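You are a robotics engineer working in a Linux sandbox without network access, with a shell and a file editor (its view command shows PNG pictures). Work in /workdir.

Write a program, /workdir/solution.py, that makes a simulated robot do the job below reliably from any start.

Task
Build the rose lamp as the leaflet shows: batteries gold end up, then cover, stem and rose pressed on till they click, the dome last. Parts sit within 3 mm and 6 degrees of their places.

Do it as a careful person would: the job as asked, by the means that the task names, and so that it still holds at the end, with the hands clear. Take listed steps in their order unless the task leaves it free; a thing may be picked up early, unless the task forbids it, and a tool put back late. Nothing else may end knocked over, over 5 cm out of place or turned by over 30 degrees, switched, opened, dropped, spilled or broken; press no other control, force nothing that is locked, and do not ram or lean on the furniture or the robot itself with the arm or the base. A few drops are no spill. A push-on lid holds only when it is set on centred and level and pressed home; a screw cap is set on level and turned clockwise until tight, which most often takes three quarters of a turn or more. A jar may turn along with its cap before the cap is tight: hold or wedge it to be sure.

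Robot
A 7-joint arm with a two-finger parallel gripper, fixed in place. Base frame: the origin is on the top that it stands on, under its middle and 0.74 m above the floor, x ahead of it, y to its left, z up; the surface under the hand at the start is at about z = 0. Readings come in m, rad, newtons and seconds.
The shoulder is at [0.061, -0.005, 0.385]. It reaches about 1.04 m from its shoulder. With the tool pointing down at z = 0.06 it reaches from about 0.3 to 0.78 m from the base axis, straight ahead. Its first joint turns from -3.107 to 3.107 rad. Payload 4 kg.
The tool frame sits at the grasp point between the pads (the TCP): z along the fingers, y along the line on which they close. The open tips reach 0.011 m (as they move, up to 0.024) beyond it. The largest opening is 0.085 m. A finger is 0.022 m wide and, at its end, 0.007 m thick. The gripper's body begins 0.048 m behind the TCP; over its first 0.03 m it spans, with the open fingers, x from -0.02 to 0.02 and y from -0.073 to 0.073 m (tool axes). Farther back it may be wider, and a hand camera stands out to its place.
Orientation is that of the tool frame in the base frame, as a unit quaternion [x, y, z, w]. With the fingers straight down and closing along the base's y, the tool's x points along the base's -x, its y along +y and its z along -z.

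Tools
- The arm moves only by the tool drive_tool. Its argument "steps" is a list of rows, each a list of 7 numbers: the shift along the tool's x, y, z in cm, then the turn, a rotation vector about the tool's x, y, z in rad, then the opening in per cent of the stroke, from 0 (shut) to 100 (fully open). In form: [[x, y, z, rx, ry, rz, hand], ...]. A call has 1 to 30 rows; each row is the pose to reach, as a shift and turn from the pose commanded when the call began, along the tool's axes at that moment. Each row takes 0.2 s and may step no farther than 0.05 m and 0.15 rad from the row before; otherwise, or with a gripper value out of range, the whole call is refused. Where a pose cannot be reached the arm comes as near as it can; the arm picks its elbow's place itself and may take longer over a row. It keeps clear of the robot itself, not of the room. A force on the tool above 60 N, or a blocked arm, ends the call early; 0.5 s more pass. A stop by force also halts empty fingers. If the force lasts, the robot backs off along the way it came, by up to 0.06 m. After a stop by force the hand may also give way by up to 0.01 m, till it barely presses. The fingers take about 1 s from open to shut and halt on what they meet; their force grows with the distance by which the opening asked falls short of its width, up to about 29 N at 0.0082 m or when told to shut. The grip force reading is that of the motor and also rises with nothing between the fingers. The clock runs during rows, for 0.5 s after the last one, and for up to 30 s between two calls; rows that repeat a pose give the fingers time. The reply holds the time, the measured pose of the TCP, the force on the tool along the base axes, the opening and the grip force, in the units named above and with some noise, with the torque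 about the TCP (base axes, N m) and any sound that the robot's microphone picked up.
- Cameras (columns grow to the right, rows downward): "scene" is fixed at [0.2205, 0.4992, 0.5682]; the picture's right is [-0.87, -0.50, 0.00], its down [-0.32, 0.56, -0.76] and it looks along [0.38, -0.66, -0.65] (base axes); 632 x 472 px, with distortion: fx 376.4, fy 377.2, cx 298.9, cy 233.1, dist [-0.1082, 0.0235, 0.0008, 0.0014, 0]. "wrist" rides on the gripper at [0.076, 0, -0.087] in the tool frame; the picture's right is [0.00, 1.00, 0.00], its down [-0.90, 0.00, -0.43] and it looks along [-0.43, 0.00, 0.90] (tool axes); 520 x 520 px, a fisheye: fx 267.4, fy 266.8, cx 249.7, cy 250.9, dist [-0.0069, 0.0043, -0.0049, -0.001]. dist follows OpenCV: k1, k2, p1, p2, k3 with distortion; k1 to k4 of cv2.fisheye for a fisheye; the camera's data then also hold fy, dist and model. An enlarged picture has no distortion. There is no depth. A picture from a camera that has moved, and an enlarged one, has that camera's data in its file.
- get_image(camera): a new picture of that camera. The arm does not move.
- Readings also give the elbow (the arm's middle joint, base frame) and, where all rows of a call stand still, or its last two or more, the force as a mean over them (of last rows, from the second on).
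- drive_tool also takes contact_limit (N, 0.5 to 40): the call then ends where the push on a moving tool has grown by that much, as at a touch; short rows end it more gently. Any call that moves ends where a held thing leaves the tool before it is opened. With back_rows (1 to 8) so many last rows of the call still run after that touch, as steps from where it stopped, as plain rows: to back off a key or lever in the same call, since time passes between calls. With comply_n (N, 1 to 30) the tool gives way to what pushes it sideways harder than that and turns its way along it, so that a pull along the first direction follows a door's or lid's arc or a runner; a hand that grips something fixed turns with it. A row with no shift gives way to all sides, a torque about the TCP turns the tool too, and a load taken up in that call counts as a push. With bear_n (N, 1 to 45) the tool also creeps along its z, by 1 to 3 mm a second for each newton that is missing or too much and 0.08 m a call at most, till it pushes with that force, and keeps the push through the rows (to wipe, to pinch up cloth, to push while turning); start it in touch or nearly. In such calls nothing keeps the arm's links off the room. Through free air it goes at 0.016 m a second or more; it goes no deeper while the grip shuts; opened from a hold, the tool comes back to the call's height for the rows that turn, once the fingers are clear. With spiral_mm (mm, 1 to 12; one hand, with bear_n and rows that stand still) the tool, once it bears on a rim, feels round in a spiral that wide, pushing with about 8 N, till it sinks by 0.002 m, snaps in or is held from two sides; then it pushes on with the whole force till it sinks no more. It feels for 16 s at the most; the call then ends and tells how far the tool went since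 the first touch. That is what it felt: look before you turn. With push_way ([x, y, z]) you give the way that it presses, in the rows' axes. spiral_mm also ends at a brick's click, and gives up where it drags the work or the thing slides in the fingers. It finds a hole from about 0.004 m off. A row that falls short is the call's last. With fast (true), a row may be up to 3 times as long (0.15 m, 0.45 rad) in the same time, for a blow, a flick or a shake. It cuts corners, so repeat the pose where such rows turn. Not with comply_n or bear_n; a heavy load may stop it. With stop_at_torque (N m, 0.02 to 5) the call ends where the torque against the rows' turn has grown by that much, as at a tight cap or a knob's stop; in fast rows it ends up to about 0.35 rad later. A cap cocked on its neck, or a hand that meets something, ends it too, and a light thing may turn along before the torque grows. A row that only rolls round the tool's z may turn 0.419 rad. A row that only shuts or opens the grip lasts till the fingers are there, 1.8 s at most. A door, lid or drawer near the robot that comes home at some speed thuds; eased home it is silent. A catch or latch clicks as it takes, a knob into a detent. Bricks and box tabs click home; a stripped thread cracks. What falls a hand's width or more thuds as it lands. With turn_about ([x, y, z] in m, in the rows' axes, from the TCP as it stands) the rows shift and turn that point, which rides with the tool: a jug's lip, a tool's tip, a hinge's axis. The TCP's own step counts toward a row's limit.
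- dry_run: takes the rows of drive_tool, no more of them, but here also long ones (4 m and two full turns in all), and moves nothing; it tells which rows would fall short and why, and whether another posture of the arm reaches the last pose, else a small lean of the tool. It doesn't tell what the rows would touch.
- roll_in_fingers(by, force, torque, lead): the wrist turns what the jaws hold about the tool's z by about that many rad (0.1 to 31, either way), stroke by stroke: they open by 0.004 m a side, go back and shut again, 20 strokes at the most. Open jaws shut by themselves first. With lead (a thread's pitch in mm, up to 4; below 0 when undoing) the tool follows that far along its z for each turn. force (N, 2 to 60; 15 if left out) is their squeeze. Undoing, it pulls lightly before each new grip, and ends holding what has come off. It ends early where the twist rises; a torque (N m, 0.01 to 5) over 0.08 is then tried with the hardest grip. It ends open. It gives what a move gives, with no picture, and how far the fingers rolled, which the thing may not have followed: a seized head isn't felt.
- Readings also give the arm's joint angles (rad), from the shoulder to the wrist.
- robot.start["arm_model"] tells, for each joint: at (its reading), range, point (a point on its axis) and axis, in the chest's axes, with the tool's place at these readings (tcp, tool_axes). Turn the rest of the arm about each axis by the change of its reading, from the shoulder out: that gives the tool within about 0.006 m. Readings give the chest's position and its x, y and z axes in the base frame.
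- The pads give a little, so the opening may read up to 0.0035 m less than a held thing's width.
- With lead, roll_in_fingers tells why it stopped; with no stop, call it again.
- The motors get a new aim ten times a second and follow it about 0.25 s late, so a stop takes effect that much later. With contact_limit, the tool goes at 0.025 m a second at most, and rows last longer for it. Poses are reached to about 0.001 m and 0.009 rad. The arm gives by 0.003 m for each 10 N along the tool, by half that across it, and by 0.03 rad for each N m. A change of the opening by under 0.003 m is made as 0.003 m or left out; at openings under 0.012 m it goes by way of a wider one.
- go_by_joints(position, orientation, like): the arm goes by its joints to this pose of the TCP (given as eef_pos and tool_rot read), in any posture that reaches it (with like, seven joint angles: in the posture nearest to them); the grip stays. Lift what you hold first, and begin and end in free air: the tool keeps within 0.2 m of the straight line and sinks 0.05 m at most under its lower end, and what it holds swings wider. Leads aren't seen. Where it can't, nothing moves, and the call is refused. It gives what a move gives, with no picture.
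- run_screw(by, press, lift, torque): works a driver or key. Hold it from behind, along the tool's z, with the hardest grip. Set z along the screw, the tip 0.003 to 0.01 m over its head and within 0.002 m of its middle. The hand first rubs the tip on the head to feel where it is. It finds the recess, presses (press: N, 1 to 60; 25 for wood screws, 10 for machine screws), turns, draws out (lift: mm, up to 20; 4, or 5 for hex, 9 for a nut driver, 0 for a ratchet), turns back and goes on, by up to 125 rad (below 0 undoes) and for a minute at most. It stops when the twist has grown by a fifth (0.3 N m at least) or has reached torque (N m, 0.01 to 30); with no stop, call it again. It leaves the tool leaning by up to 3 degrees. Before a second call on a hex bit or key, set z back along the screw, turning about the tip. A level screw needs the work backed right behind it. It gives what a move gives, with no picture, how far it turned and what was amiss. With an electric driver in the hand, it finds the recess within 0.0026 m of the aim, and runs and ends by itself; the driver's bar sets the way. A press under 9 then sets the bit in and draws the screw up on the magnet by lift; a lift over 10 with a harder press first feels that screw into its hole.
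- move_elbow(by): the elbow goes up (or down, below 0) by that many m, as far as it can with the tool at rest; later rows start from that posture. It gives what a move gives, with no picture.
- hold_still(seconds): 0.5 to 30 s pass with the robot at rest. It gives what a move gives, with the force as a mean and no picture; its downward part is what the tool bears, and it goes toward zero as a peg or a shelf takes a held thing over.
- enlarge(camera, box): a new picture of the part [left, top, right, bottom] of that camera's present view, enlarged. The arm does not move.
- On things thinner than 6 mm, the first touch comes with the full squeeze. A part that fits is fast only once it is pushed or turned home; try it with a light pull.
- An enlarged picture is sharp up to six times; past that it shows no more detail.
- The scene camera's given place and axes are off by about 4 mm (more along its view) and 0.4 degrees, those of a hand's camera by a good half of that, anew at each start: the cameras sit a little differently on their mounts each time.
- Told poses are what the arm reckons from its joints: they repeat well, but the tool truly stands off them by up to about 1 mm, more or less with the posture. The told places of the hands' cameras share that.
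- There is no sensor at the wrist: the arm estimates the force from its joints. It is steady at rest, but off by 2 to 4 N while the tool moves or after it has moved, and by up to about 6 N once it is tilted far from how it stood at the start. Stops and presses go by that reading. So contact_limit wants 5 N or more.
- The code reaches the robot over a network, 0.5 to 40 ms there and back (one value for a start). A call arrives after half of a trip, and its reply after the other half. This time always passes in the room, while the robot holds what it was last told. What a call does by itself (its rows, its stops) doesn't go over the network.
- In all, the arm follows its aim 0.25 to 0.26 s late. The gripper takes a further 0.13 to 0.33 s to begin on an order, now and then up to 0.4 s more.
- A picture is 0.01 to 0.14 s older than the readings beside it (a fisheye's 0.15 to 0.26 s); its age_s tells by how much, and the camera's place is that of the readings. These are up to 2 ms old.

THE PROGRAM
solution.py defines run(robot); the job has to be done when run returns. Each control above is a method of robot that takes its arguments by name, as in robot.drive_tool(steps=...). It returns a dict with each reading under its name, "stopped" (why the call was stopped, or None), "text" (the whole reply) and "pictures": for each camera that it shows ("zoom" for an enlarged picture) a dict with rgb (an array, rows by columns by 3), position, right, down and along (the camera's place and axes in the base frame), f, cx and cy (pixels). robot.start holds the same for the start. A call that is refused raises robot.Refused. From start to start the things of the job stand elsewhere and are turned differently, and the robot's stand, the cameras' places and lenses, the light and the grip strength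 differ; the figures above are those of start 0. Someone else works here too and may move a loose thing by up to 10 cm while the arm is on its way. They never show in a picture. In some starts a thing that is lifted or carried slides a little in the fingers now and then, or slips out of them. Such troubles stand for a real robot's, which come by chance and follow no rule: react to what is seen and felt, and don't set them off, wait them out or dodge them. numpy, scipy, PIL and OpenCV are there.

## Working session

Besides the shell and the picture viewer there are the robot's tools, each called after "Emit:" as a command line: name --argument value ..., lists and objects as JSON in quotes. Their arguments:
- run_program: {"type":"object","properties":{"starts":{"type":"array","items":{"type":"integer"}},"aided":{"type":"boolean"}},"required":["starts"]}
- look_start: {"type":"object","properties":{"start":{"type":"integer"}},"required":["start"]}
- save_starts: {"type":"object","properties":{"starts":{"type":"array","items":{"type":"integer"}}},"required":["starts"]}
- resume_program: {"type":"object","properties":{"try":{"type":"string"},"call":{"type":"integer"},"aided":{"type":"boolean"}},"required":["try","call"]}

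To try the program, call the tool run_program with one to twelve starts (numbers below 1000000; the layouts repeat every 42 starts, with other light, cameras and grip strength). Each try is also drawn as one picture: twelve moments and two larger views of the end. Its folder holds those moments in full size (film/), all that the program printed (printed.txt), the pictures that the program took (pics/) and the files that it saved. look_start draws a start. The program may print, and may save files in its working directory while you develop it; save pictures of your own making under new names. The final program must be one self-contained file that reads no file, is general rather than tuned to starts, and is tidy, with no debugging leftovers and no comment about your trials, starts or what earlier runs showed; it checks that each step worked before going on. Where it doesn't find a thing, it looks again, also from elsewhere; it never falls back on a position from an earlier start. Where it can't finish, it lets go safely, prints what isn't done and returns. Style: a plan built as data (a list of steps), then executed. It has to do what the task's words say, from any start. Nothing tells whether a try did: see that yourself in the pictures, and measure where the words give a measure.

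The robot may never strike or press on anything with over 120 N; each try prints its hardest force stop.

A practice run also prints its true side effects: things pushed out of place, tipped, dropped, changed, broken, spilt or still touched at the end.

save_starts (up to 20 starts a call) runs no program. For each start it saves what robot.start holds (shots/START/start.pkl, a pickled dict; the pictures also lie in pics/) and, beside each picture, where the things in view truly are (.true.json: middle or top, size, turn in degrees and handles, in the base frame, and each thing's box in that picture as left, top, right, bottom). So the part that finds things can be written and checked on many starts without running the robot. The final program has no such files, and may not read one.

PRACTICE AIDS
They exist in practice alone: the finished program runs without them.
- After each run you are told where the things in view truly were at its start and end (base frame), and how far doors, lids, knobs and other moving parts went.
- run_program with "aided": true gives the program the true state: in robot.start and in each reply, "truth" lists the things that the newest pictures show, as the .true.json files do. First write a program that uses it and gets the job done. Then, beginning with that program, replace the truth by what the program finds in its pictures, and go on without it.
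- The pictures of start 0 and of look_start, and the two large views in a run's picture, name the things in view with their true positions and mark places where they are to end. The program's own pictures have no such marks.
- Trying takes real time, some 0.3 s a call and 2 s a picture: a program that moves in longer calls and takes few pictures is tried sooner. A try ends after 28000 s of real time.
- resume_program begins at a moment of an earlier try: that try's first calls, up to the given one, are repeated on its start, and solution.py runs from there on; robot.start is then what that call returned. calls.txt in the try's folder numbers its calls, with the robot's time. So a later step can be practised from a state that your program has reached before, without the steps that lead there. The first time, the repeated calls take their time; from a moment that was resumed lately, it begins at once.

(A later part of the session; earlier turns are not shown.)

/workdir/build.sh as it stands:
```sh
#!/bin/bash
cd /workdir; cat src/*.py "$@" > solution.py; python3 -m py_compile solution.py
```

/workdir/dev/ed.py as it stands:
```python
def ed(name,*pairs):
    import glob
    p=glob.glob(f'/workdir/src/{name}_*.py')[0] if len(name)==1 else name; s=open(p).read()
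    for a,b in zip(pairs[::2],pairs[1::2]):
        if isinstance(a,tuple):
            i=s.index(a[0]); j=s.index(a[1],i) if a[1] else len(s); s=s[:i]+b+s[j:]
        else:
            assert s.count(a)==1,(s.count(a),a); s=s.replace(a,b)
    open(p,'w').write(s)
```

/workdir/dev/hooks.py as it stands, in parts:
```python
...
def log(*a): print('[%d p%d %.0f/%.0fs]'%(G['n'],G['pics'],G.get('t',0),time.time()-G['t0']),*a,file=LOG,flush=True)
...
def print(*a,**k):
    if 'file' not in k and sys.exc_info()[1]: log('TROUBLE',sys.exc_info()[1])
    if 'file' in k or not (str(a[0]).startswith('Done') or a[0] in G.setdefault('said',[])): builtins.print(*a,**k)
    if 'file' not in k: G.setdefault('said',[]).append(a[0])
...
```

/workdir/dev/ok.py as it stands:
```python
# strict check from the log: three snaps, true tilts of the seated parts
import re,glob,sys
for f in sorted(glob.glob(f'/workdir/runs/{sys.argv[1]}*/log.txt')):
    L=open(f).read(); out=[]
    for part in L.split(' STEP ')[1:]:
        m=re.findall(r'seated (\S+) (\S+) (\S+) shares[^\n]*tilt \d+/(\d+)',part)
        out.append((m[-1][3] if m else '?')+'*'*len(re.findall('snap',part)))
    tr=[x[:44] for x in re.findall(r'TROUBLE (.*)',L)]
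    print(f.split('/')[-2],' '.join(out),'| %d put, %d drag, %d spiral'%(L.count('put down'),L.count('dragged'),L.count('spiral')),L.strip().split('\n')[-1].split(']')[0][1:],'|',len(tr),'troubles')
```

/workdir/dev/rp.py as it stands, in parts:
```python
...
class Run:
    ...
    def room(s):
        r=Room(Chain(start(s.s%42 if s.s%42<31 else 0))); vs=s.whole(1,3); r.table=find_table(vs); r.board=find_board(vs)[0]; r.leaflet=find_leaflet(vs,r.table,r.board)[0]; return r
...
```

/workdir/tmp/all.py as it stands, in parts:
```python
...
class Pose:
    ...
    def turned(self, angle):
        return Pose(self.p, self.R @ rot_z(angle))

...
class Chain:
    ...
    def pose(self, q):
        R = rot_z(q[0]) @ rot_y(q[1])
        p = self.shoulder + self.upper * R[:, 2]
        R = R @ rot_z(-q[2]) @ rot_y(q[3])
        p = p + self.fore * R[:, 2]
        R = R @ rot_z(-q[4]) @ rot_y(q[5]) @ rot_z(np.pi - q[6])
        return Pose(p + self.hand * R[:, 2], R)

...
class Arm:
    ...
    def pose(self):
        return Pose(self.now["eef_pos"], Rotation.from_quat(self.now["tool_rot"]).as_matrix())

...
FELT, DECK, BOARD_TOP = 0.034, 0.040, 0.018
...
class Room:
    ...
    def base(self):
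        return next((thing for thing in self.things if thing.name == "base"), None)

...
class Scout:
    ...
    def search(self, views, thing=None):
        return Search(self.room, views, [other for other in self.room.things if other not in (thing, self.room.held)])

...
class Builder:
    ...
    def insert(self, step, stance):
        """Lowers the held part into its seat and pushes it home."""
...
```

View /workdir/tmp/a.png

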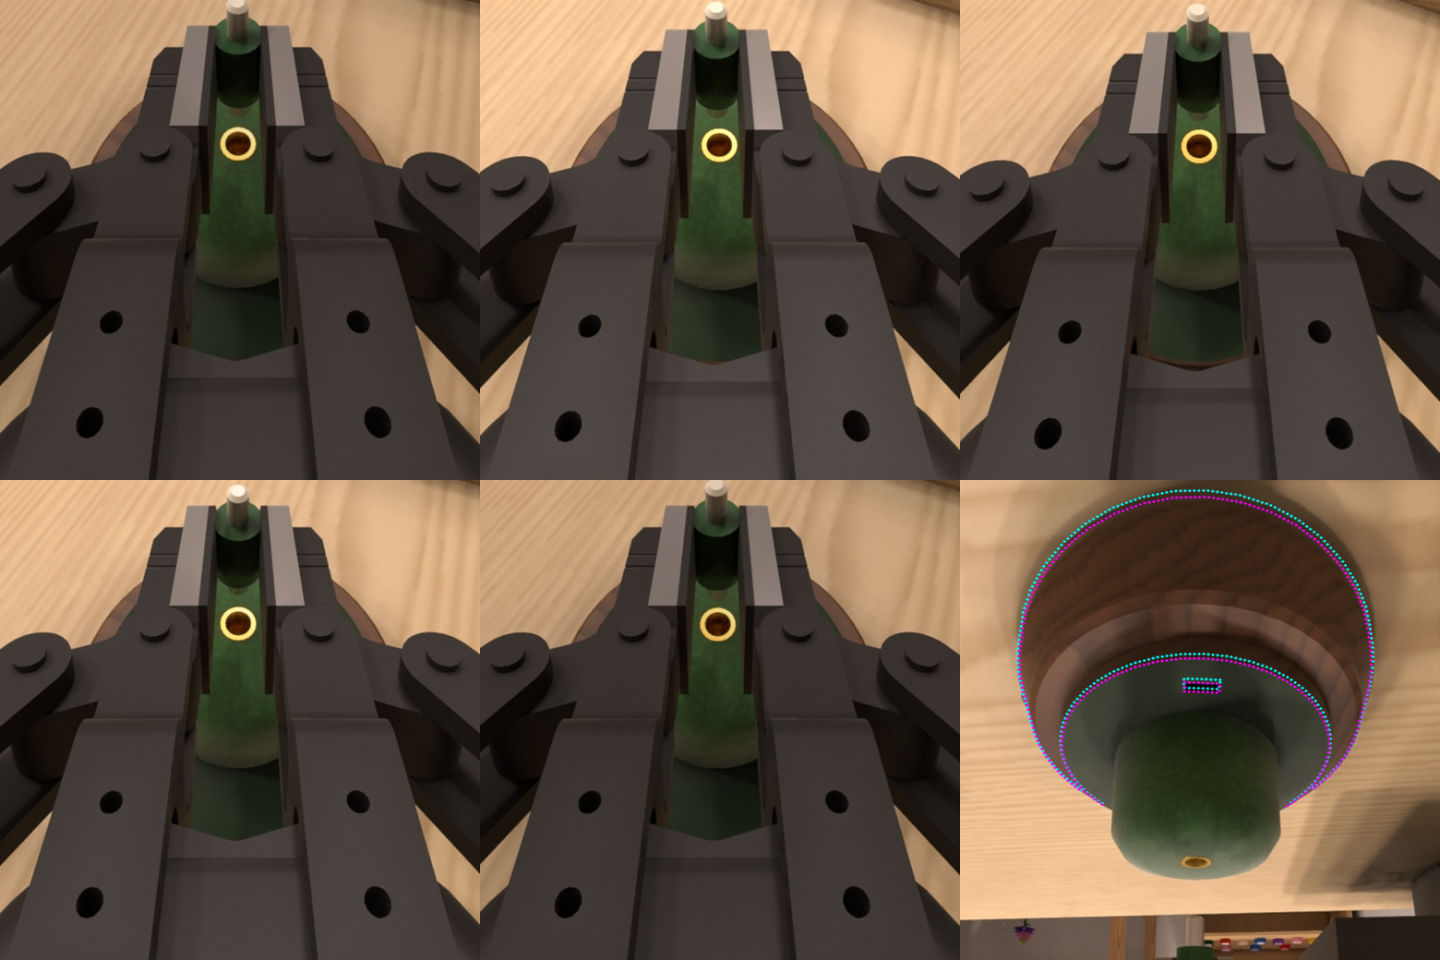

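```bash
cd /workdir && python3 - <<'E'
import re,glob,collections
D=collections.defaultdict(list)
for f in sorted(glob.glob('runs/03[3-9]*/log.txt')+glob.glob('runs/04*/log.txt')):
    L=open(f).read().split('\n'); step=''
    for i,l in enumerate(L):
        if ' STEP ' in l: step=l.split('STEP ')[1].split()[1:3]; step=step[1] if step[0]=='the' else step[0]
        m=re.search(r' insert c(\S+) lean (\d+)',l)
        if m:
            for x in L[i+1:i+5]:
                b=re.search(r'base share (\S+)',x)
                if b: D[step,round(int(m[2])/10)*10].append(float(b[1])); break
                if 'base is no longer' in x: D[step,round(int(m[2])/10)*10].append(-1); break
                if 'TROUBLE' in x: break
for k in sorted(D):
    v=D[k]; g=[x for x in v if x>=0]; print(k,len(v),'fails',len(v)-len(g),'min',min(g,default=0))
E
```

```text
('battery', 0) 3 fails 0 min 0.79
('battery', 10) 195 fails 0 min 0.76
('battery', 20) 79 fails 0 min 0.73
('battery', 70) 2 fails 0 min 0.55
('cover', 10) 77 fails 0 min 0.71
('cover', 20) 16 fails 0 min 0.72
('dome', 0) 15 fails 0 min 0.27
('dome', 10) 106 fails 0 min 0.28
('dome', 20) 5 fails 0 min 0.47
('dome', 30) 1 fails 0 min 0.58
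('leaf', 0) 1 fails 0 min 0.93
('leaf', 10) 1 fails 0 min 0.97
('leaf', 20) 187 fails 0 min 0.63
('rose', 0) 1 fails 0 min 0.89
('rose', 10) 64 fails 0 min 0.71
('rose', 20) 18 fails 0 min 0.68
('rose', 30) 1 fails 0 min 0.7
('rose', 40) 6 fails 0 min 0.54
('stem', 10) 30 fails 0 min 0.81
('stem', 20) 5 fails 0 min 0.78
('stem', 40) 32 fails 0 min 0.53
('stem', 50) 6 fails 0 min 0.5
('stem', 60) 13 fails 0 min 0.45
('stem', 70) 16 fails 12 min 0.25
('stem', 80) 2 fails 0 min 0.22
```

```bash
cd /workdir && cat > tmp/e.py <<'E'
import sys; sys.path.insert(0,'/workdir/dev')
from ed import ed
ed('h','''            _, roll, down = (turned[:, 2] @ grasp.tool.R).T
            options = []
            for k in np.flatnonzero((np.abs(roll) < 0.3) & (down < 0.02)):
''','''            camera_up, roll, down = (turned[:, 2] @ grasp.tool.R).T
            blind = (camera_up > 0.9) & (self.room.from_base(pose.p) < 0.05)  # the fingers would hide the base
            options = []
            for k in np.flatnonzero((np.abs(roll) < 0.3) & (down < 0.02) & ~blind):
''')
ed('g','''    def may_rest(self, spot, floor):''','''    def from_base(self, spot):
        return np.linalg.norm((spot - self.base.pose.p)[:2]) if self.base else np.inf

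    def may_rest(self, spot, floor):''',
'''            away = np.linalg.norm((spot - self.base.pose.p)[:2]) if self.base else 1.0
            return away < 0.028 if floor == DECK else 0.024 < away < 0.055
''','''            return self.from_base(spot) < 0.028 if floor == DECK else 0.024 < self.from_base(spot) < 0.055
''','''        return (beyond < 0) == (floor == BOARD_TOP)
''','''        return beyond < 0.005 if floor == BOARD_TOP else beyond > 0
''')
E
python3 tmp/e.py; awk 'length>120' src/*.py; grep -n -B2 -A25 "TROUBLE" runs/045_start307/log.txt | cut -c1-190 | head -60; grep -c . runs/045_start307/log.txt; grep -h "spiral" -B3 -A4 runs/045_start{304,41,36}/log.txt | cut -c1-170
```

```text
71-[354 p82 572/674s]   put down c0.1 lean 0 roll 0 ease 0.66 op 28 [509.  429.1   6. ] [ 0.5 -0.9  0. ]
72-[358 p82 588/682s]       drive_tool {} p [521.3 406.7  65.6] F [-0.8, -0.9, -0.4] op 0.0  the held thing left the tool 
73:[358 p82 588/682s] TROUBLE the part slipped out of the fingers
74-[368 p85 602/694s]   board 3 share 0.82 moved [-0.9  0.7 -0. ] rot [ 0.  -0.   0.1]
75-[386 p91 630/721s]   measure stem True floor 0.0 share 0.64 err[-0.5  0.2  0. ] tilt 90/91 yaw -55/-122.0 
76-[386 p91 630/721s]   found 7 ['stem[516 419   6]'] missing []
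77-[392 p93 639/731s]   measure stem True floor 0.0 share 0.62 err[-0.5  0.4  0. ] tilt 90/91 yaw -56/-122.0 
78-[392 p93 639/731s]   pick stem w12 c0.8 lean 50 roll 0 ease 0.70 op 28 to [337.7  59.3  60. ]
79-[407 p94 666/743s]   picked: last look share 0.42 moved [ 0.   0.1 -0. ] rot [-0. -0. -0.] op 11.6 g 31.0
80-[407 p94 666/743s]   insert c0.5 lean 40 roll 0 ease 0.86 op 28
81-[412 p95 673/751s]    hold share 0.79 best 0.79 moved [-0.8 -0.5  0.7] rot [-0.2 -0.2  0.3] err[-0.6 -0.2 -0.6] tilt 1/1 yaw -154/30.0
82-[414 p96 674/753s]    base share 0.72 moved [-0.6 -0.2  0. ] rot [-0.   0.   0.1] err[-0.6  0.2  0. ] tilt 0/0 yaw -157/-156.0
83-[417 p97 678/758s]    hold share 0.75 best 0.76 moved [-0.1  0.4 -0. ] rot [-0.   0.  -0.1] err[-1.2  0.3 -0.8] tilt 0/1 yaw -154/29.0
84-[419 p98 679/760s]    base share 0.72 moved [-0.2 -0.4  0. ] rot [-0.  0.  0.] err[-0.7 -0.1  0. ] tilt 0/0 yaw -157/-156.0
85-[423 p98 686/764s]       drive_tool {'contact_limit': 9} p [356.6  68.1 103.6] F [2.5, 0.1, 2.7] op 11.6  touch 
86-[424 p98 688/766s]       drive_tool {'bear_n': 14} p [356.7  68.2 102.5] F [3.6, 0.0, 14.0] op 11.6  
87-[425 p98 691/769s]       drive_tool {'bear_n': 18} p [356.6  68.1  98.6] F [3.9, 0.7, 17.7] op 11.6  snap
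88-[426 p98 693/771s]       drive_tool {'bear_n': 14} p [356.5  68.   98.7] F [2.9, 0.0, 13.8] op 11.6  
89-[426 p98 693/771s]   inserted True left [ 0.4  0.1 -0.5] F [2.9, 0.0, 13.8]
90-[441 p101 710/785s]   seated 0.6 0.9 0.7 shares 0.47 0.48 err[0.3 0.2 0.9] tilt 1/0 yaw -156/30.0
91-[441 p101 710/785s] STEP push leaf 1 into its slot
92-[450 p104 722/797s]   board 3 share 0.85 moved [ 1.2 -0.4 -0. ] rot [-0.   0.  -0.1]
93-[456 p106 734/809s]   measure leaf True floor 0.018 share 0.67 err[0.2 0.4 0. ] tilt 0/0 yaw 45/-135.0 
94-[462 p108 745/822s]   measure leaf True floor 0.018 share 0.57 err[-0.2 -0.2  0. ] tilt 0/0 yaw 45/-135.0 
95-[462 p108 745/822s]   pick leaf w2 c0.2 lean 20 roll -0 ease 0.71 op 18 to [372.5  74.6  22. ]
96-[473 p109 764/833s]   picked: last look share 0.61 moved [0.  0.2 0. ] rot [ 0. -0.  0.] op 2.0 g 24.2
97-[473 p109 764/833s]   insert c0.2 lean 20 roll 0 ease 0.35 op 18
98-[476 p110 769/839s]    hold share 0.75 best 0.75 moved [-1.3  0.  -0. ] rot [-0.  -0.6 -0. ] err[-0.8  1.4 -0.3] tilt 0/0 yaw 24/-156.0
155
[432 p94 695/705s]    hold share 0.72 best 0.72 moved [ 0.3  0.3 -0.1] rot [-0.1  0.3  0. ] err[ 0.1 -0.6  0.1] tilt 1/1 yaw -19/161.0
[434 p95 696/707s]    base share 0.92 moved [ 0.1 -0.1 -0. ] rot [-0.  -0.   0.1] err[-0.2  0.1  0. ] tilt 0/0 yaw -19/-19.0
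[439 p95 702/711s]       drive_tool {'contact_limit': 9} p [343.4 -27.1 110.9] F [0.3, -0.2, -1.2] op 2.1  touch 
[440 p95 720/731s]       drive_tool {'bear_n': 9, 'spiral_mm': 4} p [343.8 -26.9 100.1] F [0.4, 3.4, 5.4] op 2.1  
[441 p95 723/734s]       drive_tool {'bear_n': 9} p [343.8 -26.9 100. ] F [0.5, 3.7, 8.2] op 2.1  
[441 p95 723/734s]   inserted False left [ 0.5 -0.  -0.1] F [0.5, 3.7, 8.2]
[451 p98 736/746s]   seated 1.4 -0.3 1.3 shares 0.87 0.88 err[-0.9  0.1 -0.3] tilt 1/0 yaw -19/161.0
[451 p98 736/746s] STEP push leaf 2 into its slot
--
[491 p108 802/804s]    hold share 0.00 best 0.00 moved [ 0.  0. -0.] rot [ 0.  0. -0.] err[-0.4  0.5  0. ] tilt 0/0 yaw -20/161.0
[493 p109 803/806s]    base share 0.86 moved [0.  0.1 0. ] rot [-0.   0.  -0.2] err[ 0.2 -0.2  0. ] tilt 0/0 yaw -20/-20.0
[498 p109 809/812s]       drive_tool {'contact_limit': 9} p [417.  -51.6 112.9] F [0.8, -0.7, 0.3] op 2.1  touch 
[499 p109 817/820s]       drive_tool {'bear_n': 9, 'spiral_mm': 4} p [414.7 -51.  101. ] F [0.0, -0.6, 0.6] op 2.1  it sank and bears again, or is held from two sides 
[500 p109 819/823s]       drive_tool {'bear_n': 9} p [415.1 -51.  101. ] F [-1.0, -0.6, 10.8] op 2.1  
[500 p109 819/823s]   inserted False left [-0.7  0.9  0.1] F [-1.0, -0.6, 10.8]
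[512 p112 836/842s]   seated 0.4 -0.0 0.7 shares 0.34 0.33 err[-0.   0.5 -0. ] tilt 1/0 yaw -19/160.0
[512 p112 836/842s] STEP press the rose on
--
[455 p100 714/781s]    hold share 0.64 best 0.64 moved [-0.6  0.  -0.3] rot [ 0.  -0.3  0. ] err[-0.4  0.6 -0.1] tilt 0/0 yaw -5/175.0
[457 p101 715/783s]    base share 0.91 moved [0.2 0.3 0. ] rot [-0. -0. -0.] err[1.3 0.1 0. ] tilt 0/0 yaw 175/175.0
[462 p101 722/788s]       drive_tool {'contact_limit': 9} p [507.9  77.7 111.5] F [-0.2, 1.4, 1.2] op 1.9  touch 
[463 p101 727/794s]       drive_tool {'bear_n': 9, 'spiral_mm': 4} p [506.6  78.5 100.4] F [-0.6, 2.2, 1.2] op 1.9  it sank and bears again, or is held from two sides 
[464 p101 729/797s]       drive_tool {'bear_n': 9} p [507.2  78.7 100.2] F [-2.4, 1.8, 9.2] op 1.9  
[464 p101 729/797s]   inserted False left [-0.5  1.   0.1] F [-2.4, 1.8, 9.2]
[478 p104 746/811s]   seated 0.3 0.2 1.0 shares 0.55 0.59 err[-0.2 -0.2  0.2] tilt 1/0 yaw 175/175.0
[478 p104 746/811s] STEP push leaf 2 into its slot
--
[523 p114 821/883s]    hold share 0.63 best 0.63 moved [ 0.2 -0.6 -0.1] rot [ 0.1  0.1 -0.2] err[ 0.5 -0.9  0. ] tilt 0/1 yaw 175/-5.0
[525 p115 822/886s]    base share 0.91 moved [-0.2  0.   0. ] rot [-0.   0.  -0.1] err[0.2 0.  0. ] tilt 0/0 yaw 175/175.0
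[530 p115 829/892s]       drive_tool {'contact_limit': 9} p [430.7  84.7 111.3] F [0.4, -1.0, 0.0] op 1.9  touch 
[531 p115 833/897s]       drive_tool {'bear_n': 9, 'spiral_mm': 4} p [430.3  83.8 100.5] F [-0.7, 0.0, 2.0] op 1.9  it sank and bears again, or is held from two sides 
[532 p115 835/900s]       drive_tool {'bear_n': 9} p [430.7  83.9 100.4] F [-1.6, -0.2, 8.8] op 1.9  
[532 p115 835/900s]   inserted False left [-0.1 -0.8  0. ] F [-1.6, -0.2, 8.8]
[544 p118 854/916s]   seated 1.1 0.6 1.3 shares 0.66 0.64 err[0.1 0.3 0.6] tilt 1/0 yaw 177/-5.0
[544 p118 854/916s] STEP press the rose on
--
[599 p134 928/977s]    hold share 0.41 best 0.50 moved [-1.4 -0.6  0.7] rot [ 0.2 -0.9 -0. ] err[-0.  -1.  -0.9] tilt 1/2 yaw 27/42.0
[601 p135 934/982s]    base share 0.49 moved [0.2 0.4 0. ] rot [ 0.  -0.  -0.2] err[ 0.1 -0.2  0. ] tilt 0/0 yaw -75/-73.0
[605 p135 939/987s]       drive_tool {'contact_limit': 9} p [447.   25.6 184.6] F [1.2, 0.8, -1.2] op 19.5  touch 
[606 p135 957/1012s]       drive_tool {'bear_n': 5, 'spiral_mm': 4} p [447.3  26.4 178.1] F [0.5, -1.4, 4.2] op 19.5  
[607 p135 959/1017s]       drive_tool {'bear_n': 5} p [447.3  26.5 178.1] F [0.5, -1.4, 3.9] op 19.5  
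[607 p135 959/1017s]   inserted False left [-0.   1.5 -0.8] F [0.5, -1.4, 3.9]
[617 p138 973/1039s]   seated 0.5 -0.4 1.0 shares 0.46 0.61 err[ 0.5 -1.4 -0.9] tilt 1/0 yaw 0/46.0
[618 p138 977/1040s] end stray 0.074 shelf 0.104
```

```bash
cd /workdir && ./build.sh dev/hooks.py
```

```text
(no output)
```

Emit:
run_program --starts '[301,40,308,309,310,311,312,313,314,315,316,317]' --aided true

```text
start 301: the program ran to its end; ended at 1094 s after 656 calls; force stops 0; side effects: none; picture: runs/046_start301/film.png
truly, at the start (base frame, m): lamp base middle [0.216, 0.285, 0.02], turned 172.0 degrees; battery middle [0.166, 0.644, 0.025], turned 55.0 degrees; battery middle [0.232, 0.671, 0.025], turned 102.0 degrees; battery middle [0.313, 0.703, 0.025], turned 10.0 degrees; leaf pick middle [0.35, 0.605, 0.042], turned -90.0 degrees; leaf pick middle [0.35, 0.545, 0.042], turned -90.0 degrees; lamp dome middle [0.374, 0.213, 0.072], turned 90.0 degrees; battery cover middle [0.42, 0.5, 0.037], turned -90.0 degrees; light stem middle [0.421, 0.672, 0.006], turned 166.0 degrees; lamp rose middle [0.303, 0.497, 0.038], turned 4.0 degrees; lamp parts board middle [0.32, 0.545, 0.009], turned -90.0 degrees
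truly, at the end (base frame, m): lamp base middle [0.217, 0.286, 0.02], turned 170.0 degrees; leaf pick middle [0.255, 0.279, 0.058], turned 170.0 degrees; leaf pick middle [0.179, 0.292, 0.058], turned -8.0 degrees; lamp dome middle [0.217, 0.286, 0.099], turned 123.0 degrees; battery cover middle [0.217, 0.286, 0.053], turned -12.0 degrees; lamp rose middle [0.217, 0.286, 0.113], turned 21.0 degrees; lamp parts board middle [0.32, 0.545, 0.009], turned -90.0 degrees; rose lamp leaflet middle [0.579, 0.472, 0.133], turned -90.0 degrees

start 40: the program ran to its end; ended at 1267 s after 754 calls; force stops 0; side effects: none; picture: runs/046_start40/film.png
truly, at the start (base frame, m): lamp base middle [0.361, 0.128, 0.02], turned -39.0 degrees; battery middle [0.523, 0.423, 0.025], turned 151.0 degrees; battery middle [0.556, 0.392, 0.025], turned -40.0 degrees; battery middle [0.659, 0.332, 0.025], turned -166.0 degrees; leaf pick middle [0.605, 0.251, 0.042], turned -135.0 degrees; leaf pick middle [0.562, 0.208, 0.042], turned -135.0 degrees; lamp dome middle [0.341, -0.066, 0.072], turned 36.0 degrees; battery cover middle [0.58, 0.127, 0.037], turned -135.0 degrees; light stem middle [0.602, 0.33, 0.006], turned -75.0 degrees; lamp rose middle [0.694, 0.216, 0.038], turned -177.0 degrees; lamp parts board middle [0.541, 0.23, 0.009], turned -135.0 degrees; rose lamp leaflet middle [0.657, -0.028, 0.133], turned -135.0 degrees
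truly, at the end (base frame, m): lamp base middle [0.362, 0.129, 0.02], turned -40.0 degrees; leaf pick middle [0.392, 0.104, 0.058], turned -40.0 degrees; leaf pick middle [0.332, 0.153, 0.058], turned -39.0 degrees; lamp dome middle [0.362, 0.129, 0.099], turned 63.0 degrees; battery cover middle [0.362, 0.129, 0.053], turned -87.0 degrees; light stem middle [0.362, 0.129, 0.082], turned -14.0 degrees; lamp rose middle [0.362, 0.128, 0.113], turned 67.0 degrees; lamp parts board middle [0.541, 0.23, 0.009], turned -135.0 degrees; rose lamp leaflet middle [0.657, -0.028, 0.133], turned -135.0 degrees

start 308: the program ran to its end; ended at 1005 s after 632 calls; force stops 0; side effects: none; picture: runs/046_start308/film.png
truly, at the start (base frame, m): lamp base middle [0.4, 0.112, 0.02], turned -115.0 degrees; battery middle [0.626, 0.383, 0.025], turned 151.0 degrees; battery middle [0.455, 0.403, 0.025], turned 61.0 degrees; battery middle [0.465, 0.303, 0.025], turned 118.0 degrees; leaf pick middle [0.675, 0.251, 0.042], turned -135.0 degrees; leaf pick middle [0.633, 0.208, 0.042], turned -135.0 degrees; lamp dome middle [0.411, -0.105, 0.072], turned -55.0 degrees; battery cover middle [0.651, 0.127, 0.037], turned -135.0 degrees; light stem middle [0.552, 0.226, 0.029], turned -135.0 degrees; lamp rose middle [0.692, 0.369, 0.02], turned -114.0 degrees
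truly, at the end (base frame, m): lamp base middle [0.4, 0.112, 0.02], turned -115.0 degrees; leaf pick middle [0.416, 0.147, 0.058], turned 65.0 degrees; leaf pick middle [0.383, 0.078, 0.058], turned -116.0 degrees; lamp dome middle [0.4, 0.112, 0.099], turned -23.0 degrees; battery cover middle [0.4, 0.112, 0.053], turned 174.0 degrees; light stem middle [0.4, 0.112, 0.082], turned -137.0 degrees; lamp rose middle [0.4, 0.112, 0.113], turned -1.0 degrees; lamp parts board middle [0.612, 0.23, 0.009], turned -135.0 degrees; rose lamp leaflet middle [0.728, -0.028, 0.133], turned -135.0 degrees

start 309: the program ran to its end; ended at 1120 s after 680 calls; force stops 0; side effects: none; picture: runs/046_start309/film.png
truly, at the start (base frame, m): lamp base middle [0.409, 0.171, 0.02], turned -146.0 degrees; battery middle [0.468, 0.548, 0.025], turned 163.0 degrees; battery middle [0.478, 0.459, 0.025], turned -164.0 degrees; battery middle [0.705, 0.42, 0.025], turned -168.0 degrees; leaf pick middle [0.675, 0.322, 0.042], turned -135.0 degrees; leaf pick middle [0.633, 0.279, 0.042], turned -135.0 degrees; lamp dome middle [0.399, -0.03, 0.072], turned 131.0 degrees; battery cover middle [0.651, 0.198, 0.037], turned -135.0 degrees; light stem middle [0.732, 0.363, 0.006], turned -75.0 degrees; lamp rose middle [0.518, 0.392, 0.038], turned -47.0 degrees; lamp parts board middle [0.612, 0.3, 0.009], turned -135.0 degrees; rose lamp leaflet middle [0.742, 0.059, 0.133], turned -135.0 degrees
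truly, at the end (base frame, m): lamp base middle [0.409, 0.172, 0.02], turned -146.0 degrees; leaf pick middle [0.377, 0.15, 0.058], turned 34.0 degrees; leaf pick middle [0.441, 0.194, 0.058], turned 34.0 degrees; lamp dome middle [0.41, 0.173, 0.099], turned 164.0 degrees; battery cover middle [0.409, 0.172, 0.053], turned 154.0 degrees; light stem middle [0.409, 0.172, 0.082], turned 88.0 degrees; lamp rose middle [0.409, 0.172, 0.113], turned -123.0 degrees; lamp parts board middle [0.612, 0.301, 0.009], turned -135.0 degrees; rose lamp leaflet middle [0.742, 0.059, 0.133], turned -135.0 degrees

start 310: the program ran to its end; ended at 1014 s after 645 calls; force stops 0; side effects: none; picture: runs/046_start310/film.png
truly, at the start (base frame, m): lamp base middle [0.424, 0.159, 0.02], turned -44.0 degrees; battery middle [0.542, 0.515, 0.025], turned 81.0 degrees; battery middle [0.593, 0.502, 0.025], turned 129.0 degrees; battery middle [0.667, 0.428, 0.025], turned -18.0 degrees; leaf pick middle [0.64, 0.357, 0.042], turned -135.0 degrees; leaf pick middle [0.598, 0.315, 0.042], turned -135.0 degrees; lamp dome middle [0.319, 0.033, 0.072], turned 40.0 degrees; battery cover middle [0.615, 0.233, 0.037], turned -135.0 degrees; light stem middle [0.516, 0.332, 0.029], turned -135.0 degrees; lamp rose middle [0.722, 0.39, 0.02], turned 0.0 degrees; rose lamp leaflet middle [0.705, 0.093, 0.133], turned -134.0 degrees; lamp parts board middle [0.576, 0.336, 0.009], turned -135.0 degrees
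truly, at the end (base frame, m): lamp base middle [0.424, 0.159, 0.02], turned -44.0 degrees; leaf pick middle [0.452, 0.132, 0.058], turned 136.0 degrees; leaf pick middle [0.396, 0.185, 0.058], turned 136.0 degrees; lamp dome middle [0.425, 0.16, 0.099], turned 46.0 degrees; battery cover middle [0.424, 0.159, 0.053], turned 158.0 degrees; lamp rose middle [0.424, 0.159, 0.113], turned -163.0 degrees; rose lamp leaflet middle [0.705, 0.093, 0.133], turned -134.0 degrees; lamp parts board middle [0.576, 0.336, 0.009], turned -135.0 degrees

start 311: the program ran to its end; ended at 1133 s after 711 calls; force stops 0; side effects: none; picture: runs/046_start311/film.png
truly, at the start (base frame, m): lamp base middle [0.237, 0.337, 0.02], turned 71.0 degrees; battery middle [-0.075, 0.579, 0.025], turned 114.0 degrees; battery middle [0.066, 0.558, 0.025], turned 118.0 degrees; battery middle [0.337, 0.687, 0.025], turned 158.0 degrees; leaf pick middle [0.25, 0.605, 0.042], turned -90.0 degrees; leaf pick middle [0.25, 0.545, 0.042], turned -90.0 degrees; lamp dome middle [0.263, 0.13, 0.072], turned -120.0 degrees; battery cover middle [0.32, 0.5, 0.037], turned -90.0 degrees; light stem middle [0.293, 0.683, 0.006], turned 84.0 degrees; lamp rose middle [0.201, 0.663, 0.02], turned -107.0 degrees; rose lamp leaflet middle [0.484, 0.46, 0.133], turned -89.0 degrees
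truly, at the end (base frame, m): lamp base middle [0.237, 0.337, 0.02], turned 71.0 degrees; leaf pick middle [0.25, 0.374, 0.058], turned 70.0 degrees; leaf pick middle [0.225, 0.301, 0.058], turned -109.0 degrees; lamp dome middle [0.237, 0.338, 0.099], turned -126.0 degrees; battery cover middle [0.237, 0.337, 0.053], turned -62.0 degrees; lamp rose middle [0.238, 0.338, 0.113], turned -97.0 degrees; rose lamp leaflet middle [0.484, 0.46, 0.133], turned -89.0 degrees; lamp parts board middle [0.22, 0.545, 0.009], turned -90.0 degrees

start 312: the program ran to its end; ended at 1062 s after 658 calls; force stops 0; side effects: none; picture: runs/046_start312/film.png
truly, at the start (base frame, m): lamp base middle [0.257, 0.37, 0.02], turned 93.0 degrees; battery middle [0.19, 0.724, 0.025], turned -91.0 degrees; battery middle [0.071, 0.632, 0.025], turned 113.0 degrees; battery middle [0.21, 0.545, 0.029], turned -90.0 degrees; leaf pick middle [0.35, 0.655, 0.042], turned -90.0 degrees; leaf pick middle [0.35, 0.595, 0.042], turned -90.0 degrees; lamp dome middle [0.324, 0.176, 0.072], turned -160.0 degrees; battery cover middle [0.42, 0.55, 0.037], turned -90.0 degrees; light stem middle [0.28, 0.55, 0.029], turned -90.0 degrees; lamp rose middle [0.324, 0.734, 0.02], turned -3.0 degrees; lamp parts board middle [0.32, 0.595, 0.009], turned -90.0 degrees; rose lamp leaflet middle [0.584, 0.526, 0.133], turned -90.0 degrees
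truly, at the end (base frame, m): lamp base middle [0.285, 0.295, 0.02], turned 93.0 degrees; leaf pick middle [0.283, 0.334, 0.058], turned 94.0 degrees; leaf pick middle [0.287, 0.256, 0.058], turned 93.0 degrees; lamp dome middle [0.285, 0.295, 0.099], turned -138.0 degrees; battery cover middle [0.285, 0.295, 0.053], turned 154.0 degrees; light stem middle [0.285, 0.295, 0.082], turned -46.0 degrees; lamp rose middle [0.285, 0.295, 0.113], turned 131.0 degrees; lamp parts board middle [0.32, 0.595, 0.009], turned -90.0 degrees; rose lamp leaflet middle [0.584, 0.526, 0.133], turned -90.0 degrees

start 313: the program ran to its end; ended at 1112 s after 684 calls; force stops 0; side effects: none; picture: runs/046_start313/film.png
truly, at the start (base frame, m): lamp base middle [0.45, 0.111, 0.02], turned 71.0 degrees; battery middle [0.537, 0.411, 0.025], turned 163.0 degrees; battery middle [0.553, 0.321, 0.025], turned 71.0 degrees; battery middle [0.534, 0.237, 0.029], turned -135.0 degrees; leaf pick middle [0.711, 0.216, 0.042], turned -135.0 degrees; leaf pick middle [0.668, 0.173, 0.042], turned -135.0 degrees; lamp dome middle [0.402, -0.08, 0.072], turned -41.0 degrees; battery cover middle [0.686, 0.092, 0.037], turned -135.0 degrees; light stem middle [0.773, 0.25, 0.006], turned -75.0 degrees; lamp rose middle [0.738, 0.153, 0.038], turned -103.0 degrees; lamp parts board middle [0.647, 0.194, 0.009], turned -135.0 degrees; rose lamp leaflet middle [0.763, -0.063, 0.133], turned -135.0 degrees
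truly, at the end (base frame, m): lamp base middle [0.451, 0.111, 0.02], turned 71.0 degrees; leaf pick middle [0.438, 0.075, 0.058], turned 71.0 degrees; leaf pick middle [0.464, 0.148, 0.058], turned 70.0 degrees; lamp dome middle [0.451, 0.112, 0.099], turned -5.0 degrees; battery cover middle [0.451, 0.111, 0.053], turned 149.0 degrees; light stem middle [0.451, 0.111, 0.082], turned 73.0 degrees; lamp rose middle [0.451, 0.111, 0.113], turned 36.0 degrees; lamp parts board middle [0.647, 0.194, 0.009], turned -135.0 degrees; rose lamp leaflet middle [0.763, -0.063, 0.133], turned -135.0 degrees

start 314: the program ran to its end; ended at 1251 s after 765 calls; force stops 0; side effects: none; picture: runs/046_start314/film.png
truly, at the start (base frame, m): lamp base middle [0.384, 0.068, 0.02], turned 18.0 degrees; battery middle [0.59, 0.358, 0.025], turned 165.0 degrees; battery middle [0.609, 0.328, 0.025], turned 55.0 degrees; battery middle [0.654, 0.327, 0.025], turned 143.0 degrees; leaf pick middle [0.64, 0.216, 0.042], turned -135.0 degrees; leaf pick middle [0.598, 0.173, 0.042], turned -135.0 degrees; lamp dome middle [0.369, -0.18, 0.072], turned -59.0 degrees; battery cover middle [0.615, 0.092, 0.037], turned -135.0 degrees; light stem middle [0.684, 0.255, 0.006], turned -48.0 degrees; lamp rose middle [0.721, 0.224, 0.02], turned -19.0 degrees; rose lamp leaflet middle [0.693, -0.063, 0.133], turned -135.0 degrees; lamp parts board middle [0.576, 0.194, 0.009], turned -135.0 degrees
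truly, at the end (base frame, m): lamp base middle [0.385, 0.068, 0.02], turned 18.0 degrees; leaf pick middle [0.421, 0.08, 0.058], turned 19.0 degrees; leaf pick middle [0.348, 0.056, 0.058], turned -161.0 degrees; lamp dome middle [0.385, 0.068, 0.099], turned 158.0 degrees; battery cover middle [0.385, 0.068, 0.053], turned -114.0 degrees; light stem middle [0.385, 0.068, 0.082], turned -93.0 degrees; lamp rose middle [0.385, 0.068, 0.113], turned 122.0 degrees; lamp parts board middle [0.576, 0.194, 0.009], turned -135.0 degrees; rose lamp leaflet middle [0.693, -0.063, 0.133], turned -135.0 degrees
press the stem on: the fingers did not shut on the stem

start 315: the program ran to its end; ended at 1253 s after 756 calls; force stops 0; side effects: none; picture: runs/046_start315/film.png
truly, at the start (base frame, m): lamp base middle [0.393, 0.111, 0.02], turned 48.0 degrees; battery middle [0.618, 0.379, 0.025], turned 93.0 degrees; battery middle [0.502, 0.423, 0.025], turned 71.0 degrees; battery middle [0.666, 0.384, 0.025], turned 30.0 degrees; leaf pick middle [0.675, 0.251, 0.042], turned -135.0 degrees; leaf pick middle [0.633, 0.208, 0.042], turned -135.0 degrees; lamp dome middle [0.36, -0.082, 0.072], turned -33.0 degrees; battery cover middle [0.651, 0.127, 0.037], turned -135.0 degrees; light stem middle [0.666, 0.332, 0.006], turned -45.0 degrees; lamp rose middle [0.748, 0.346, 0.02], turned 38.0 degrees; rose lamp leaflet middle [0.719, -0.037, 0.133], turned -135.0 degrees; lamp parts board middle [0.612, 0.23, 0.009], turned -135.0 degrees
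truly, at the end (base frame, m): lamp base middle [0.392, 0.111, 0.02], turned 47.0 degrees; leaf pick middle [0.366, 0.082, 0.058], turned 48.0 degrees; leaf pick middle [0.419, 0.139, 0.058], turned -132.0 degrees; lamp dome middle [0.393, 0.111, 0.099], turned 2.0 degrees; battery cover middle [0.392, 0.111, 0.053], turned -69.0 degrees; lamp rose middle [0.393, 0.111, 0.113], turned -58.0 degrees; lamp parts board middle [0.612, 0.23, 0.009], turned -135.0 degrees; rose lamp leaflet middle [0.719, -0.037, 0.133], turned -135.0 degrees

start 316: the program ran to its end; ended at 1356 s after 811 calls; force stops 0; side effects: none; picture: runs/046_start316/film.png
truly, at the start (base frame, m): lamp base middle [0.413, 0.068, 0.02], turned -52.0 degrees; battery middle [0.538, 0.373, 0.025], turned 164.0 degrees; battery middle [0.482, 0.374, 0.025], turned 87.0 degrees; battery middle [0.534, 0.237, 0.029], turned -135.0 degrees; leaf pick middle [0.711, 0.216, 0.042], turned -135.0 degrees; leaf pick middle [0.668, 0.173, 0.042], turned -135.0 degrees; lamp dome middle [0.443, -0.128, 0.072], turned -20.0 degrees; battery cover middle [0.686, 0.092, 0.037], turned -135.0 degrees; light stem middle [0.77, 0.285, 0.006], turned -26.0 degrees; lamp rose middle [0.685, 0.383, 0.02], turned 39.0 degrees
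truly, at the end (base frame, m): lamp base middle [0.413, 0.068, 0.02], turned -52.0 degrees; leaf pick middle [0.389, 0.098, 0.058], turned 128.0 degrees; leaf pick middle [0.437, 0.037, 0.058], turned 128.0 degrees; lamp dome middle [0.413, 0.069, 0.099], turned 3.0 degrees; battery cover middle [0.413, 0.068, 0.053], turned 96.0 degrees; lamp rose middle [0.413, 0.068, 0.113], turned -119.0 degrees; lamp parts board middle [0.647, 0.195, 0.009], turned -135.0 degrees; rose lamp leaflet middle [0.763, -0.064, 0.133], turned -135.0 degrees
press the cover on: the cover is no longer where it was

start 317: the program ran to its end; ended at 1127 s after 713 calls; force stops 0; side effects: none; picture: runs/046_start317/film.png
truly, at the start (base frame, m): lamp base middle [0.464, 0.015, 0.02], turned 39.0 degrees; battery middle [0.666, 0.283, 0.025], turned -126.0 degrees; battery middle [0.624, 0.338, 0.025], turned 41.0 degrees; battery middle [0.789, 0.212, 0.025], turned -95.0 degrees; leaf pick middle [0.675, 0.18, 0.042], turned -135.0 degrees; leaf pick middle [0.633, 0.138, 0.042], turned -135.0 degrees; lamp dome middle [0.345, -0.128, 0.072], turned -19.0 degrees; battery cover middle [0.651, 0.057, 0.037], turned -135.0 degrees; light stem middle [0.449, 0.317, 0.006], turned 46.0 degrees; lamp rose middle [0.812, 0.19, 0.02], turned -60.0 degrees; lamp parts board middle [0.612, 0.159, 0.009], turned -135.0 degrees; rose lamp leaflet middle [0.728, -0.099, 0.133], turned -135.0 degrees
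truly, at the end (base frame, m): lamp base middle [0.464, 0.015, 0.02], turned 40.0 degrees; leaf pick middle [0.494, 0.039, 0.058], turned 40.0 degrees; leaf pick middle [0.435, -0.01, 0.058], turned -140.0 degrees; lamp dome middle [0.463, 0.015, 0.099], turned 2.0 degrees; battery cover middle [0.464, 0.015, 0.053], turned 179.0 degrees; light stem middle [0.464, 0.015, 0.082], turned 73.0 degrees; lamp rose middle [0.464, 0.015, 0.113], turned -92.0 degrees; lamp parts board middle [0.611, 0.159, 0.009], turned -135.0 degrees; rose lamp leaflet middle [0.728, -0.099, 0.133], turned -135.0 degrees
put battery 1 in, gold end up: the battery has slid in the fingers
```

```bash
cd /workdir; python3 dev/ok.py 046; grep -B12 -A12 "did not shut" runs/046_start314/log.txt | cut -c1-180; grep -B6 -A12 "TROUBLE" runs/046_start317/log.txt | cut -c1-180
```

```text
046_start301 0 0 0 0* 1* 0 0 0* 0 | 0 put, 0 drag, 1 spiral 656 p143 1094/1303s | 0 troubles
046_start308 0 0 0 0* 0* 0 0 1* 0 | 0 put, 0 drag, 0 spiral 632 p143 1005/1165s | 0 troubles
046_start309 0 0 0 0* 1* 0 1 0* 0 | 1 put, 0 drag, 0 spiral 680 p149 1120/1313s | 0 troubles
046_start310 0 0 0 0* 0* 0 0 0* 0 | 0 put, 0 drag, 1 spiral 645 p135 1014/1162s | 0 troubles
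046_start311 0 0 0 0* 1* 0 0 1* 0 | 1 put, 0 drag, 1 spiral 711 p151 1133/1290s | 0 troubles
046_start312 0 0 0 0* 0* 0 0 1* 0 | 0 put, 0 drag, 2 spiral 658 p149 1062/1262s | 0 troubles
046_start313 0 0 0 0* 1* 0 0 1* 0 | 1 put, 0 drag, 1 spiral 684 p150 1112/1327s | 0 troubles
046_start314 0 0 0 0* 1* 0 0 1* 0 | 1 put, 0 drag, 2 spiral 765 p175 1251/1369s | 1 troubles
046_start315 0 0 0 0* 0* 0 0 1* 0 | 2 put, 0 drag, 1 spiral 756 p160 1254/1405s | 0 troubles
046_start316 0 0 0 0* 1* 0 0 1* 0 | 1 put, 0 drag, 1 spiral 811 p180 1356/1451s | 1 troubles
046_start317 0 0 0 0* 0* 0 0 0* 0 | 1 put, 0 drag, 1 spiral 713 p156 1127/1279s | 1 troubles
046_start40 0 0 0 0* 1* 0 0 1* 0 | 1 put, 1 drag, 3 spiral 754 p162 1267/1412s | 0 troubles
[323 p80 518/641s]    base share 0.83 moved [ 0.1 -0.1 -0. ] rot [-0.   0.  -0.1] err[-0.4 -0.3  0. ] tilt 0/0 yaw 18/18.0
[329 p80 527/650s]       drive_tool {'bear_n': 16} p [386.3  68.5  68.7] F [-2.3, 0.2, 15.9] op 60.0  
[330 p80 529/652s]       drive_tool {'bear_n': 20} p [386.3  68.5  65.1] F [-2.3, 0.7, 19.7] op 60.0  snap
[331 p80 532/654s]       drive_tool {'bear_n': 16} p [386.3  68.5  65.1] F [-1.7, 0.7, 15.7] op 60.0  
[331 p80 532/654s]   inserted True left [ 0.6  0.3 -2.7] F [-1.7, 0.7, 15.7]
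[344 p83 547/672s]   seated 0.3 0.4 1.5 shares 0.42 0.44 err[-0.3 -0.7 -0.1] tilt 1/0 yaw 18/-113.0
[344 p83 547/672s] STEP press the stem on
[353 p86 558/683s]   board 3 share 0.81 moved [ 0.5  1.8 -0. ] rot [-0.   0.   0.1]
[359 p88 572/707s]   measure rose True floor 0.0 share 0.31 err[-0.5 -1.1 -0. ] tilt 0/0 yaw -0/-19.0 
[365 p90 583/728s]   measure leaf True floor 0.018 share 0.58 err[ 0.2 -1.1  0. ] tilt 0/0 yaw 44/-135.0 
[371 p92 594/756s]   measure stem True floor 0.0 share 0.75 err[ 0.1 -0.7  0. ] tilt 90/91 yaw -48/-48.0 
[371 p92 594/828s]   pick stem w12 c2.5 lean 33 roll -15 ease 0.18 op 19 to [449.1 459.    6. ]
[382 p93 628/840s] TROUBLE the fingers did not shut on the stem
[394 p96 644/852s]   board 3 share 0.76 moved [-2.5 -0.6 -0. ] rot [ 0.  -0.   0.1]
[406 p99 668/867s]   measure stem False floor 0.0 share 0.00 err[-60.7 -26.2   0. ] tilt 90/91 yaw -48/163.0 
[418 p103 681/878s]   found 7 ['stem[743 280   6]'] missing []
[426 p105 698/888s]   measure stem True floor 0.0 share 0.47 err[ 0.  -1.1 -0. ] tilt 90/91 yaw 70/163.0 
[426 p105 698/907s]   pick stem w12 c0.1 lean 10 roll 0 ease 0.33 op 28 to [419.  489.1   6. ]
[437 p106 728/918s]   picked: last look share 0.70 moved [0.3 0.2 0. ] rot [ 0.  -0.   0.8] op 12.0 g 28.5
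[437 p106 728/946s]   put down c0.1 lean 10 roll -0 ease 0.77 op 28 [419.  489.1   6. ] [ 0.5 -0.9  0. ]
[440 p107 744/956s]    hold share 0.87 best 0.87 moved [ 0.8 -0.1  1.2] rot [-0.   0.   0.1] err[ 0.5 -1.  -1.6] tilt 90/91 yaw -60/32.0
[459 p111 777/975s]   board 4 share 0.67 moved [ 0.8  0.5 -0. ] rot [ 0.  -0.  -0.2]
[467 p113 789/989s]   measure stem True floor 0.0 share 0.80 err[ 0.7 -0.7  0. ] tilt 90/91 yaw -60/32.0 
[467 p113 789/989s]   pick stem w12 c0.8 lean 50 roll 0 ease 0.52 op 28 to [384.9  67.5  60. ]
[482 p114 812/999s]   picked: last look share 0.76 moved [0. 0. 0.] rot [ 0.  0. -0.] op 11.5 g 28.8
[71 p18 119/205s]   measure battery True floor 0.0 share 0.53 err[-1.2 -0.   0.3] tilt 0/0 yaw 0/41.0 
[71 p18 119/205s]   pick battery w14 c0.1 lean 10 roll -0 ease 0.78 op 30 to [451.6  28.5   6. ]
[85 p19 145/217s]   picked: last look share 0.59 moved [ 0.1  0.1 -0. ] rot [-0. -0.  0.] op 13.9 g 33.8
[85 p19 145/217s]   insert c0.1 lean 10 roll -0 ease 0.45 op 30
[90 p20 153/228s]    hold share 0.24 best 0.59 moved [ 0.2 -0.6 10. ] rot [ 0.5  0.5 -0.1] err[-2.8  0.1 -1.1] tilt 1/1 yaw -138/-102.0
[90 p20 153/228s]    DRIFT battery [ 2.4 -0.1  8.2] -1
[92 p21 155/231s] TROUBLE the battery has slid in the fingers
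[94 p21 158/234s]   insert c0.1 lean 11 roll 0 ease 0.49 op 30
[97 p22 159/244s]    hold share 0.19 best 0.65 moved [-0.2 -0.1 -0.1] rot [ 0.4 -0.2 -0.1] err[-2.  -0.1 -1.4] tilt 0/0 yaw -139/-103.0
[97 p22 159/244s]    DRIFT battery [ 1.6 -0.5  7.8] 1
[99 p23 161/248s]    base share 0.91 moved [-0.2  0.3  0. ] rot [0. 0. 0.] err[-2.   0.3  0. ] tilt 0/0 yaw 39/39.0
[102 p24 165/257s]    hold share 0.30 best 0.68 moved [ 0.4 -0.2 -0.4] rot [ 0.2  0.1 -0. ] err[-2.  -0.2 -1. ] tilt 1/0 yaw -139/-103.0
[102 p24 165/257s]    DRIFT battery [ 1.9 -0.7  8.4] 1
[104 p25 167/260s]    base share 0.90 moved [0.1 0.  0. ] rot [0. 0. 0.] err[-1.9  0.3  0. ] tilt 0/0 yaw 39/39.0
[111 p25 182/269s]       drive_tool {'bear_n': 7} p [455.9  29.   76.3] F [0.1, -1.0, 6.3] op 13.9  
[111 p25 182/269s]   inserted False left [ 0.4 -0.2 -1.4] F [0.1, -1.0, 6.3]
[123 p28 196/281s]   seated 0.5 -0.1 0.5 shares 0.54 0.25 err[-1.7  0.3  0.2] tilt 0/0 yaw 39/-102.0
[123 p28 196/281s] STEP put battery 2 in, gold end up
[135 p32 211/298s]   board 4 share 0.75 moved [-0.6 -2.1 -0. ] rot [ 0.  -0.  -0.1]
```

View /workdir/runs/046_start314/film.png

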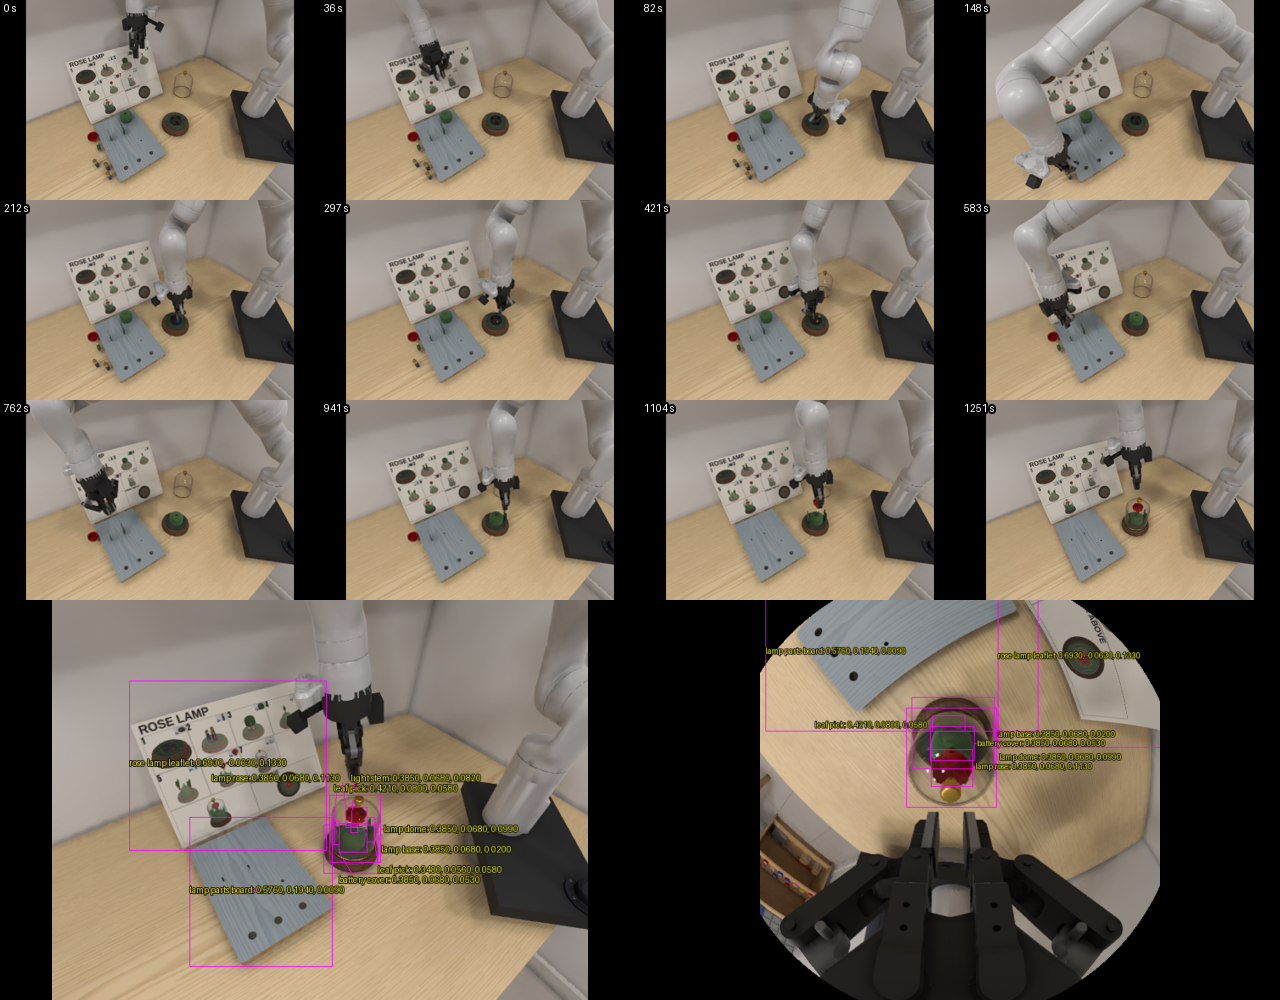

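```bash
cd /workdir && rm -rf tmp/src_046 && cp -r src tmp/src_046 && ./build.sh && cp solution.py tmp/final_046.py && awk 'length>120' solution.py; cat src/*.py > tmp/plain.py; python3 tmp/unused.py; python3 -m pyflakes solution.py 2>&1 | head; grep -n -i -E "truth|open\(|pickle|debug|start [0-9]|trial" solution.py; wc solution.py
```

```text
unused def run
no doc __init__ 13
python3.13: No module named pyflakes
  2120  13310 108771 solution.py
```

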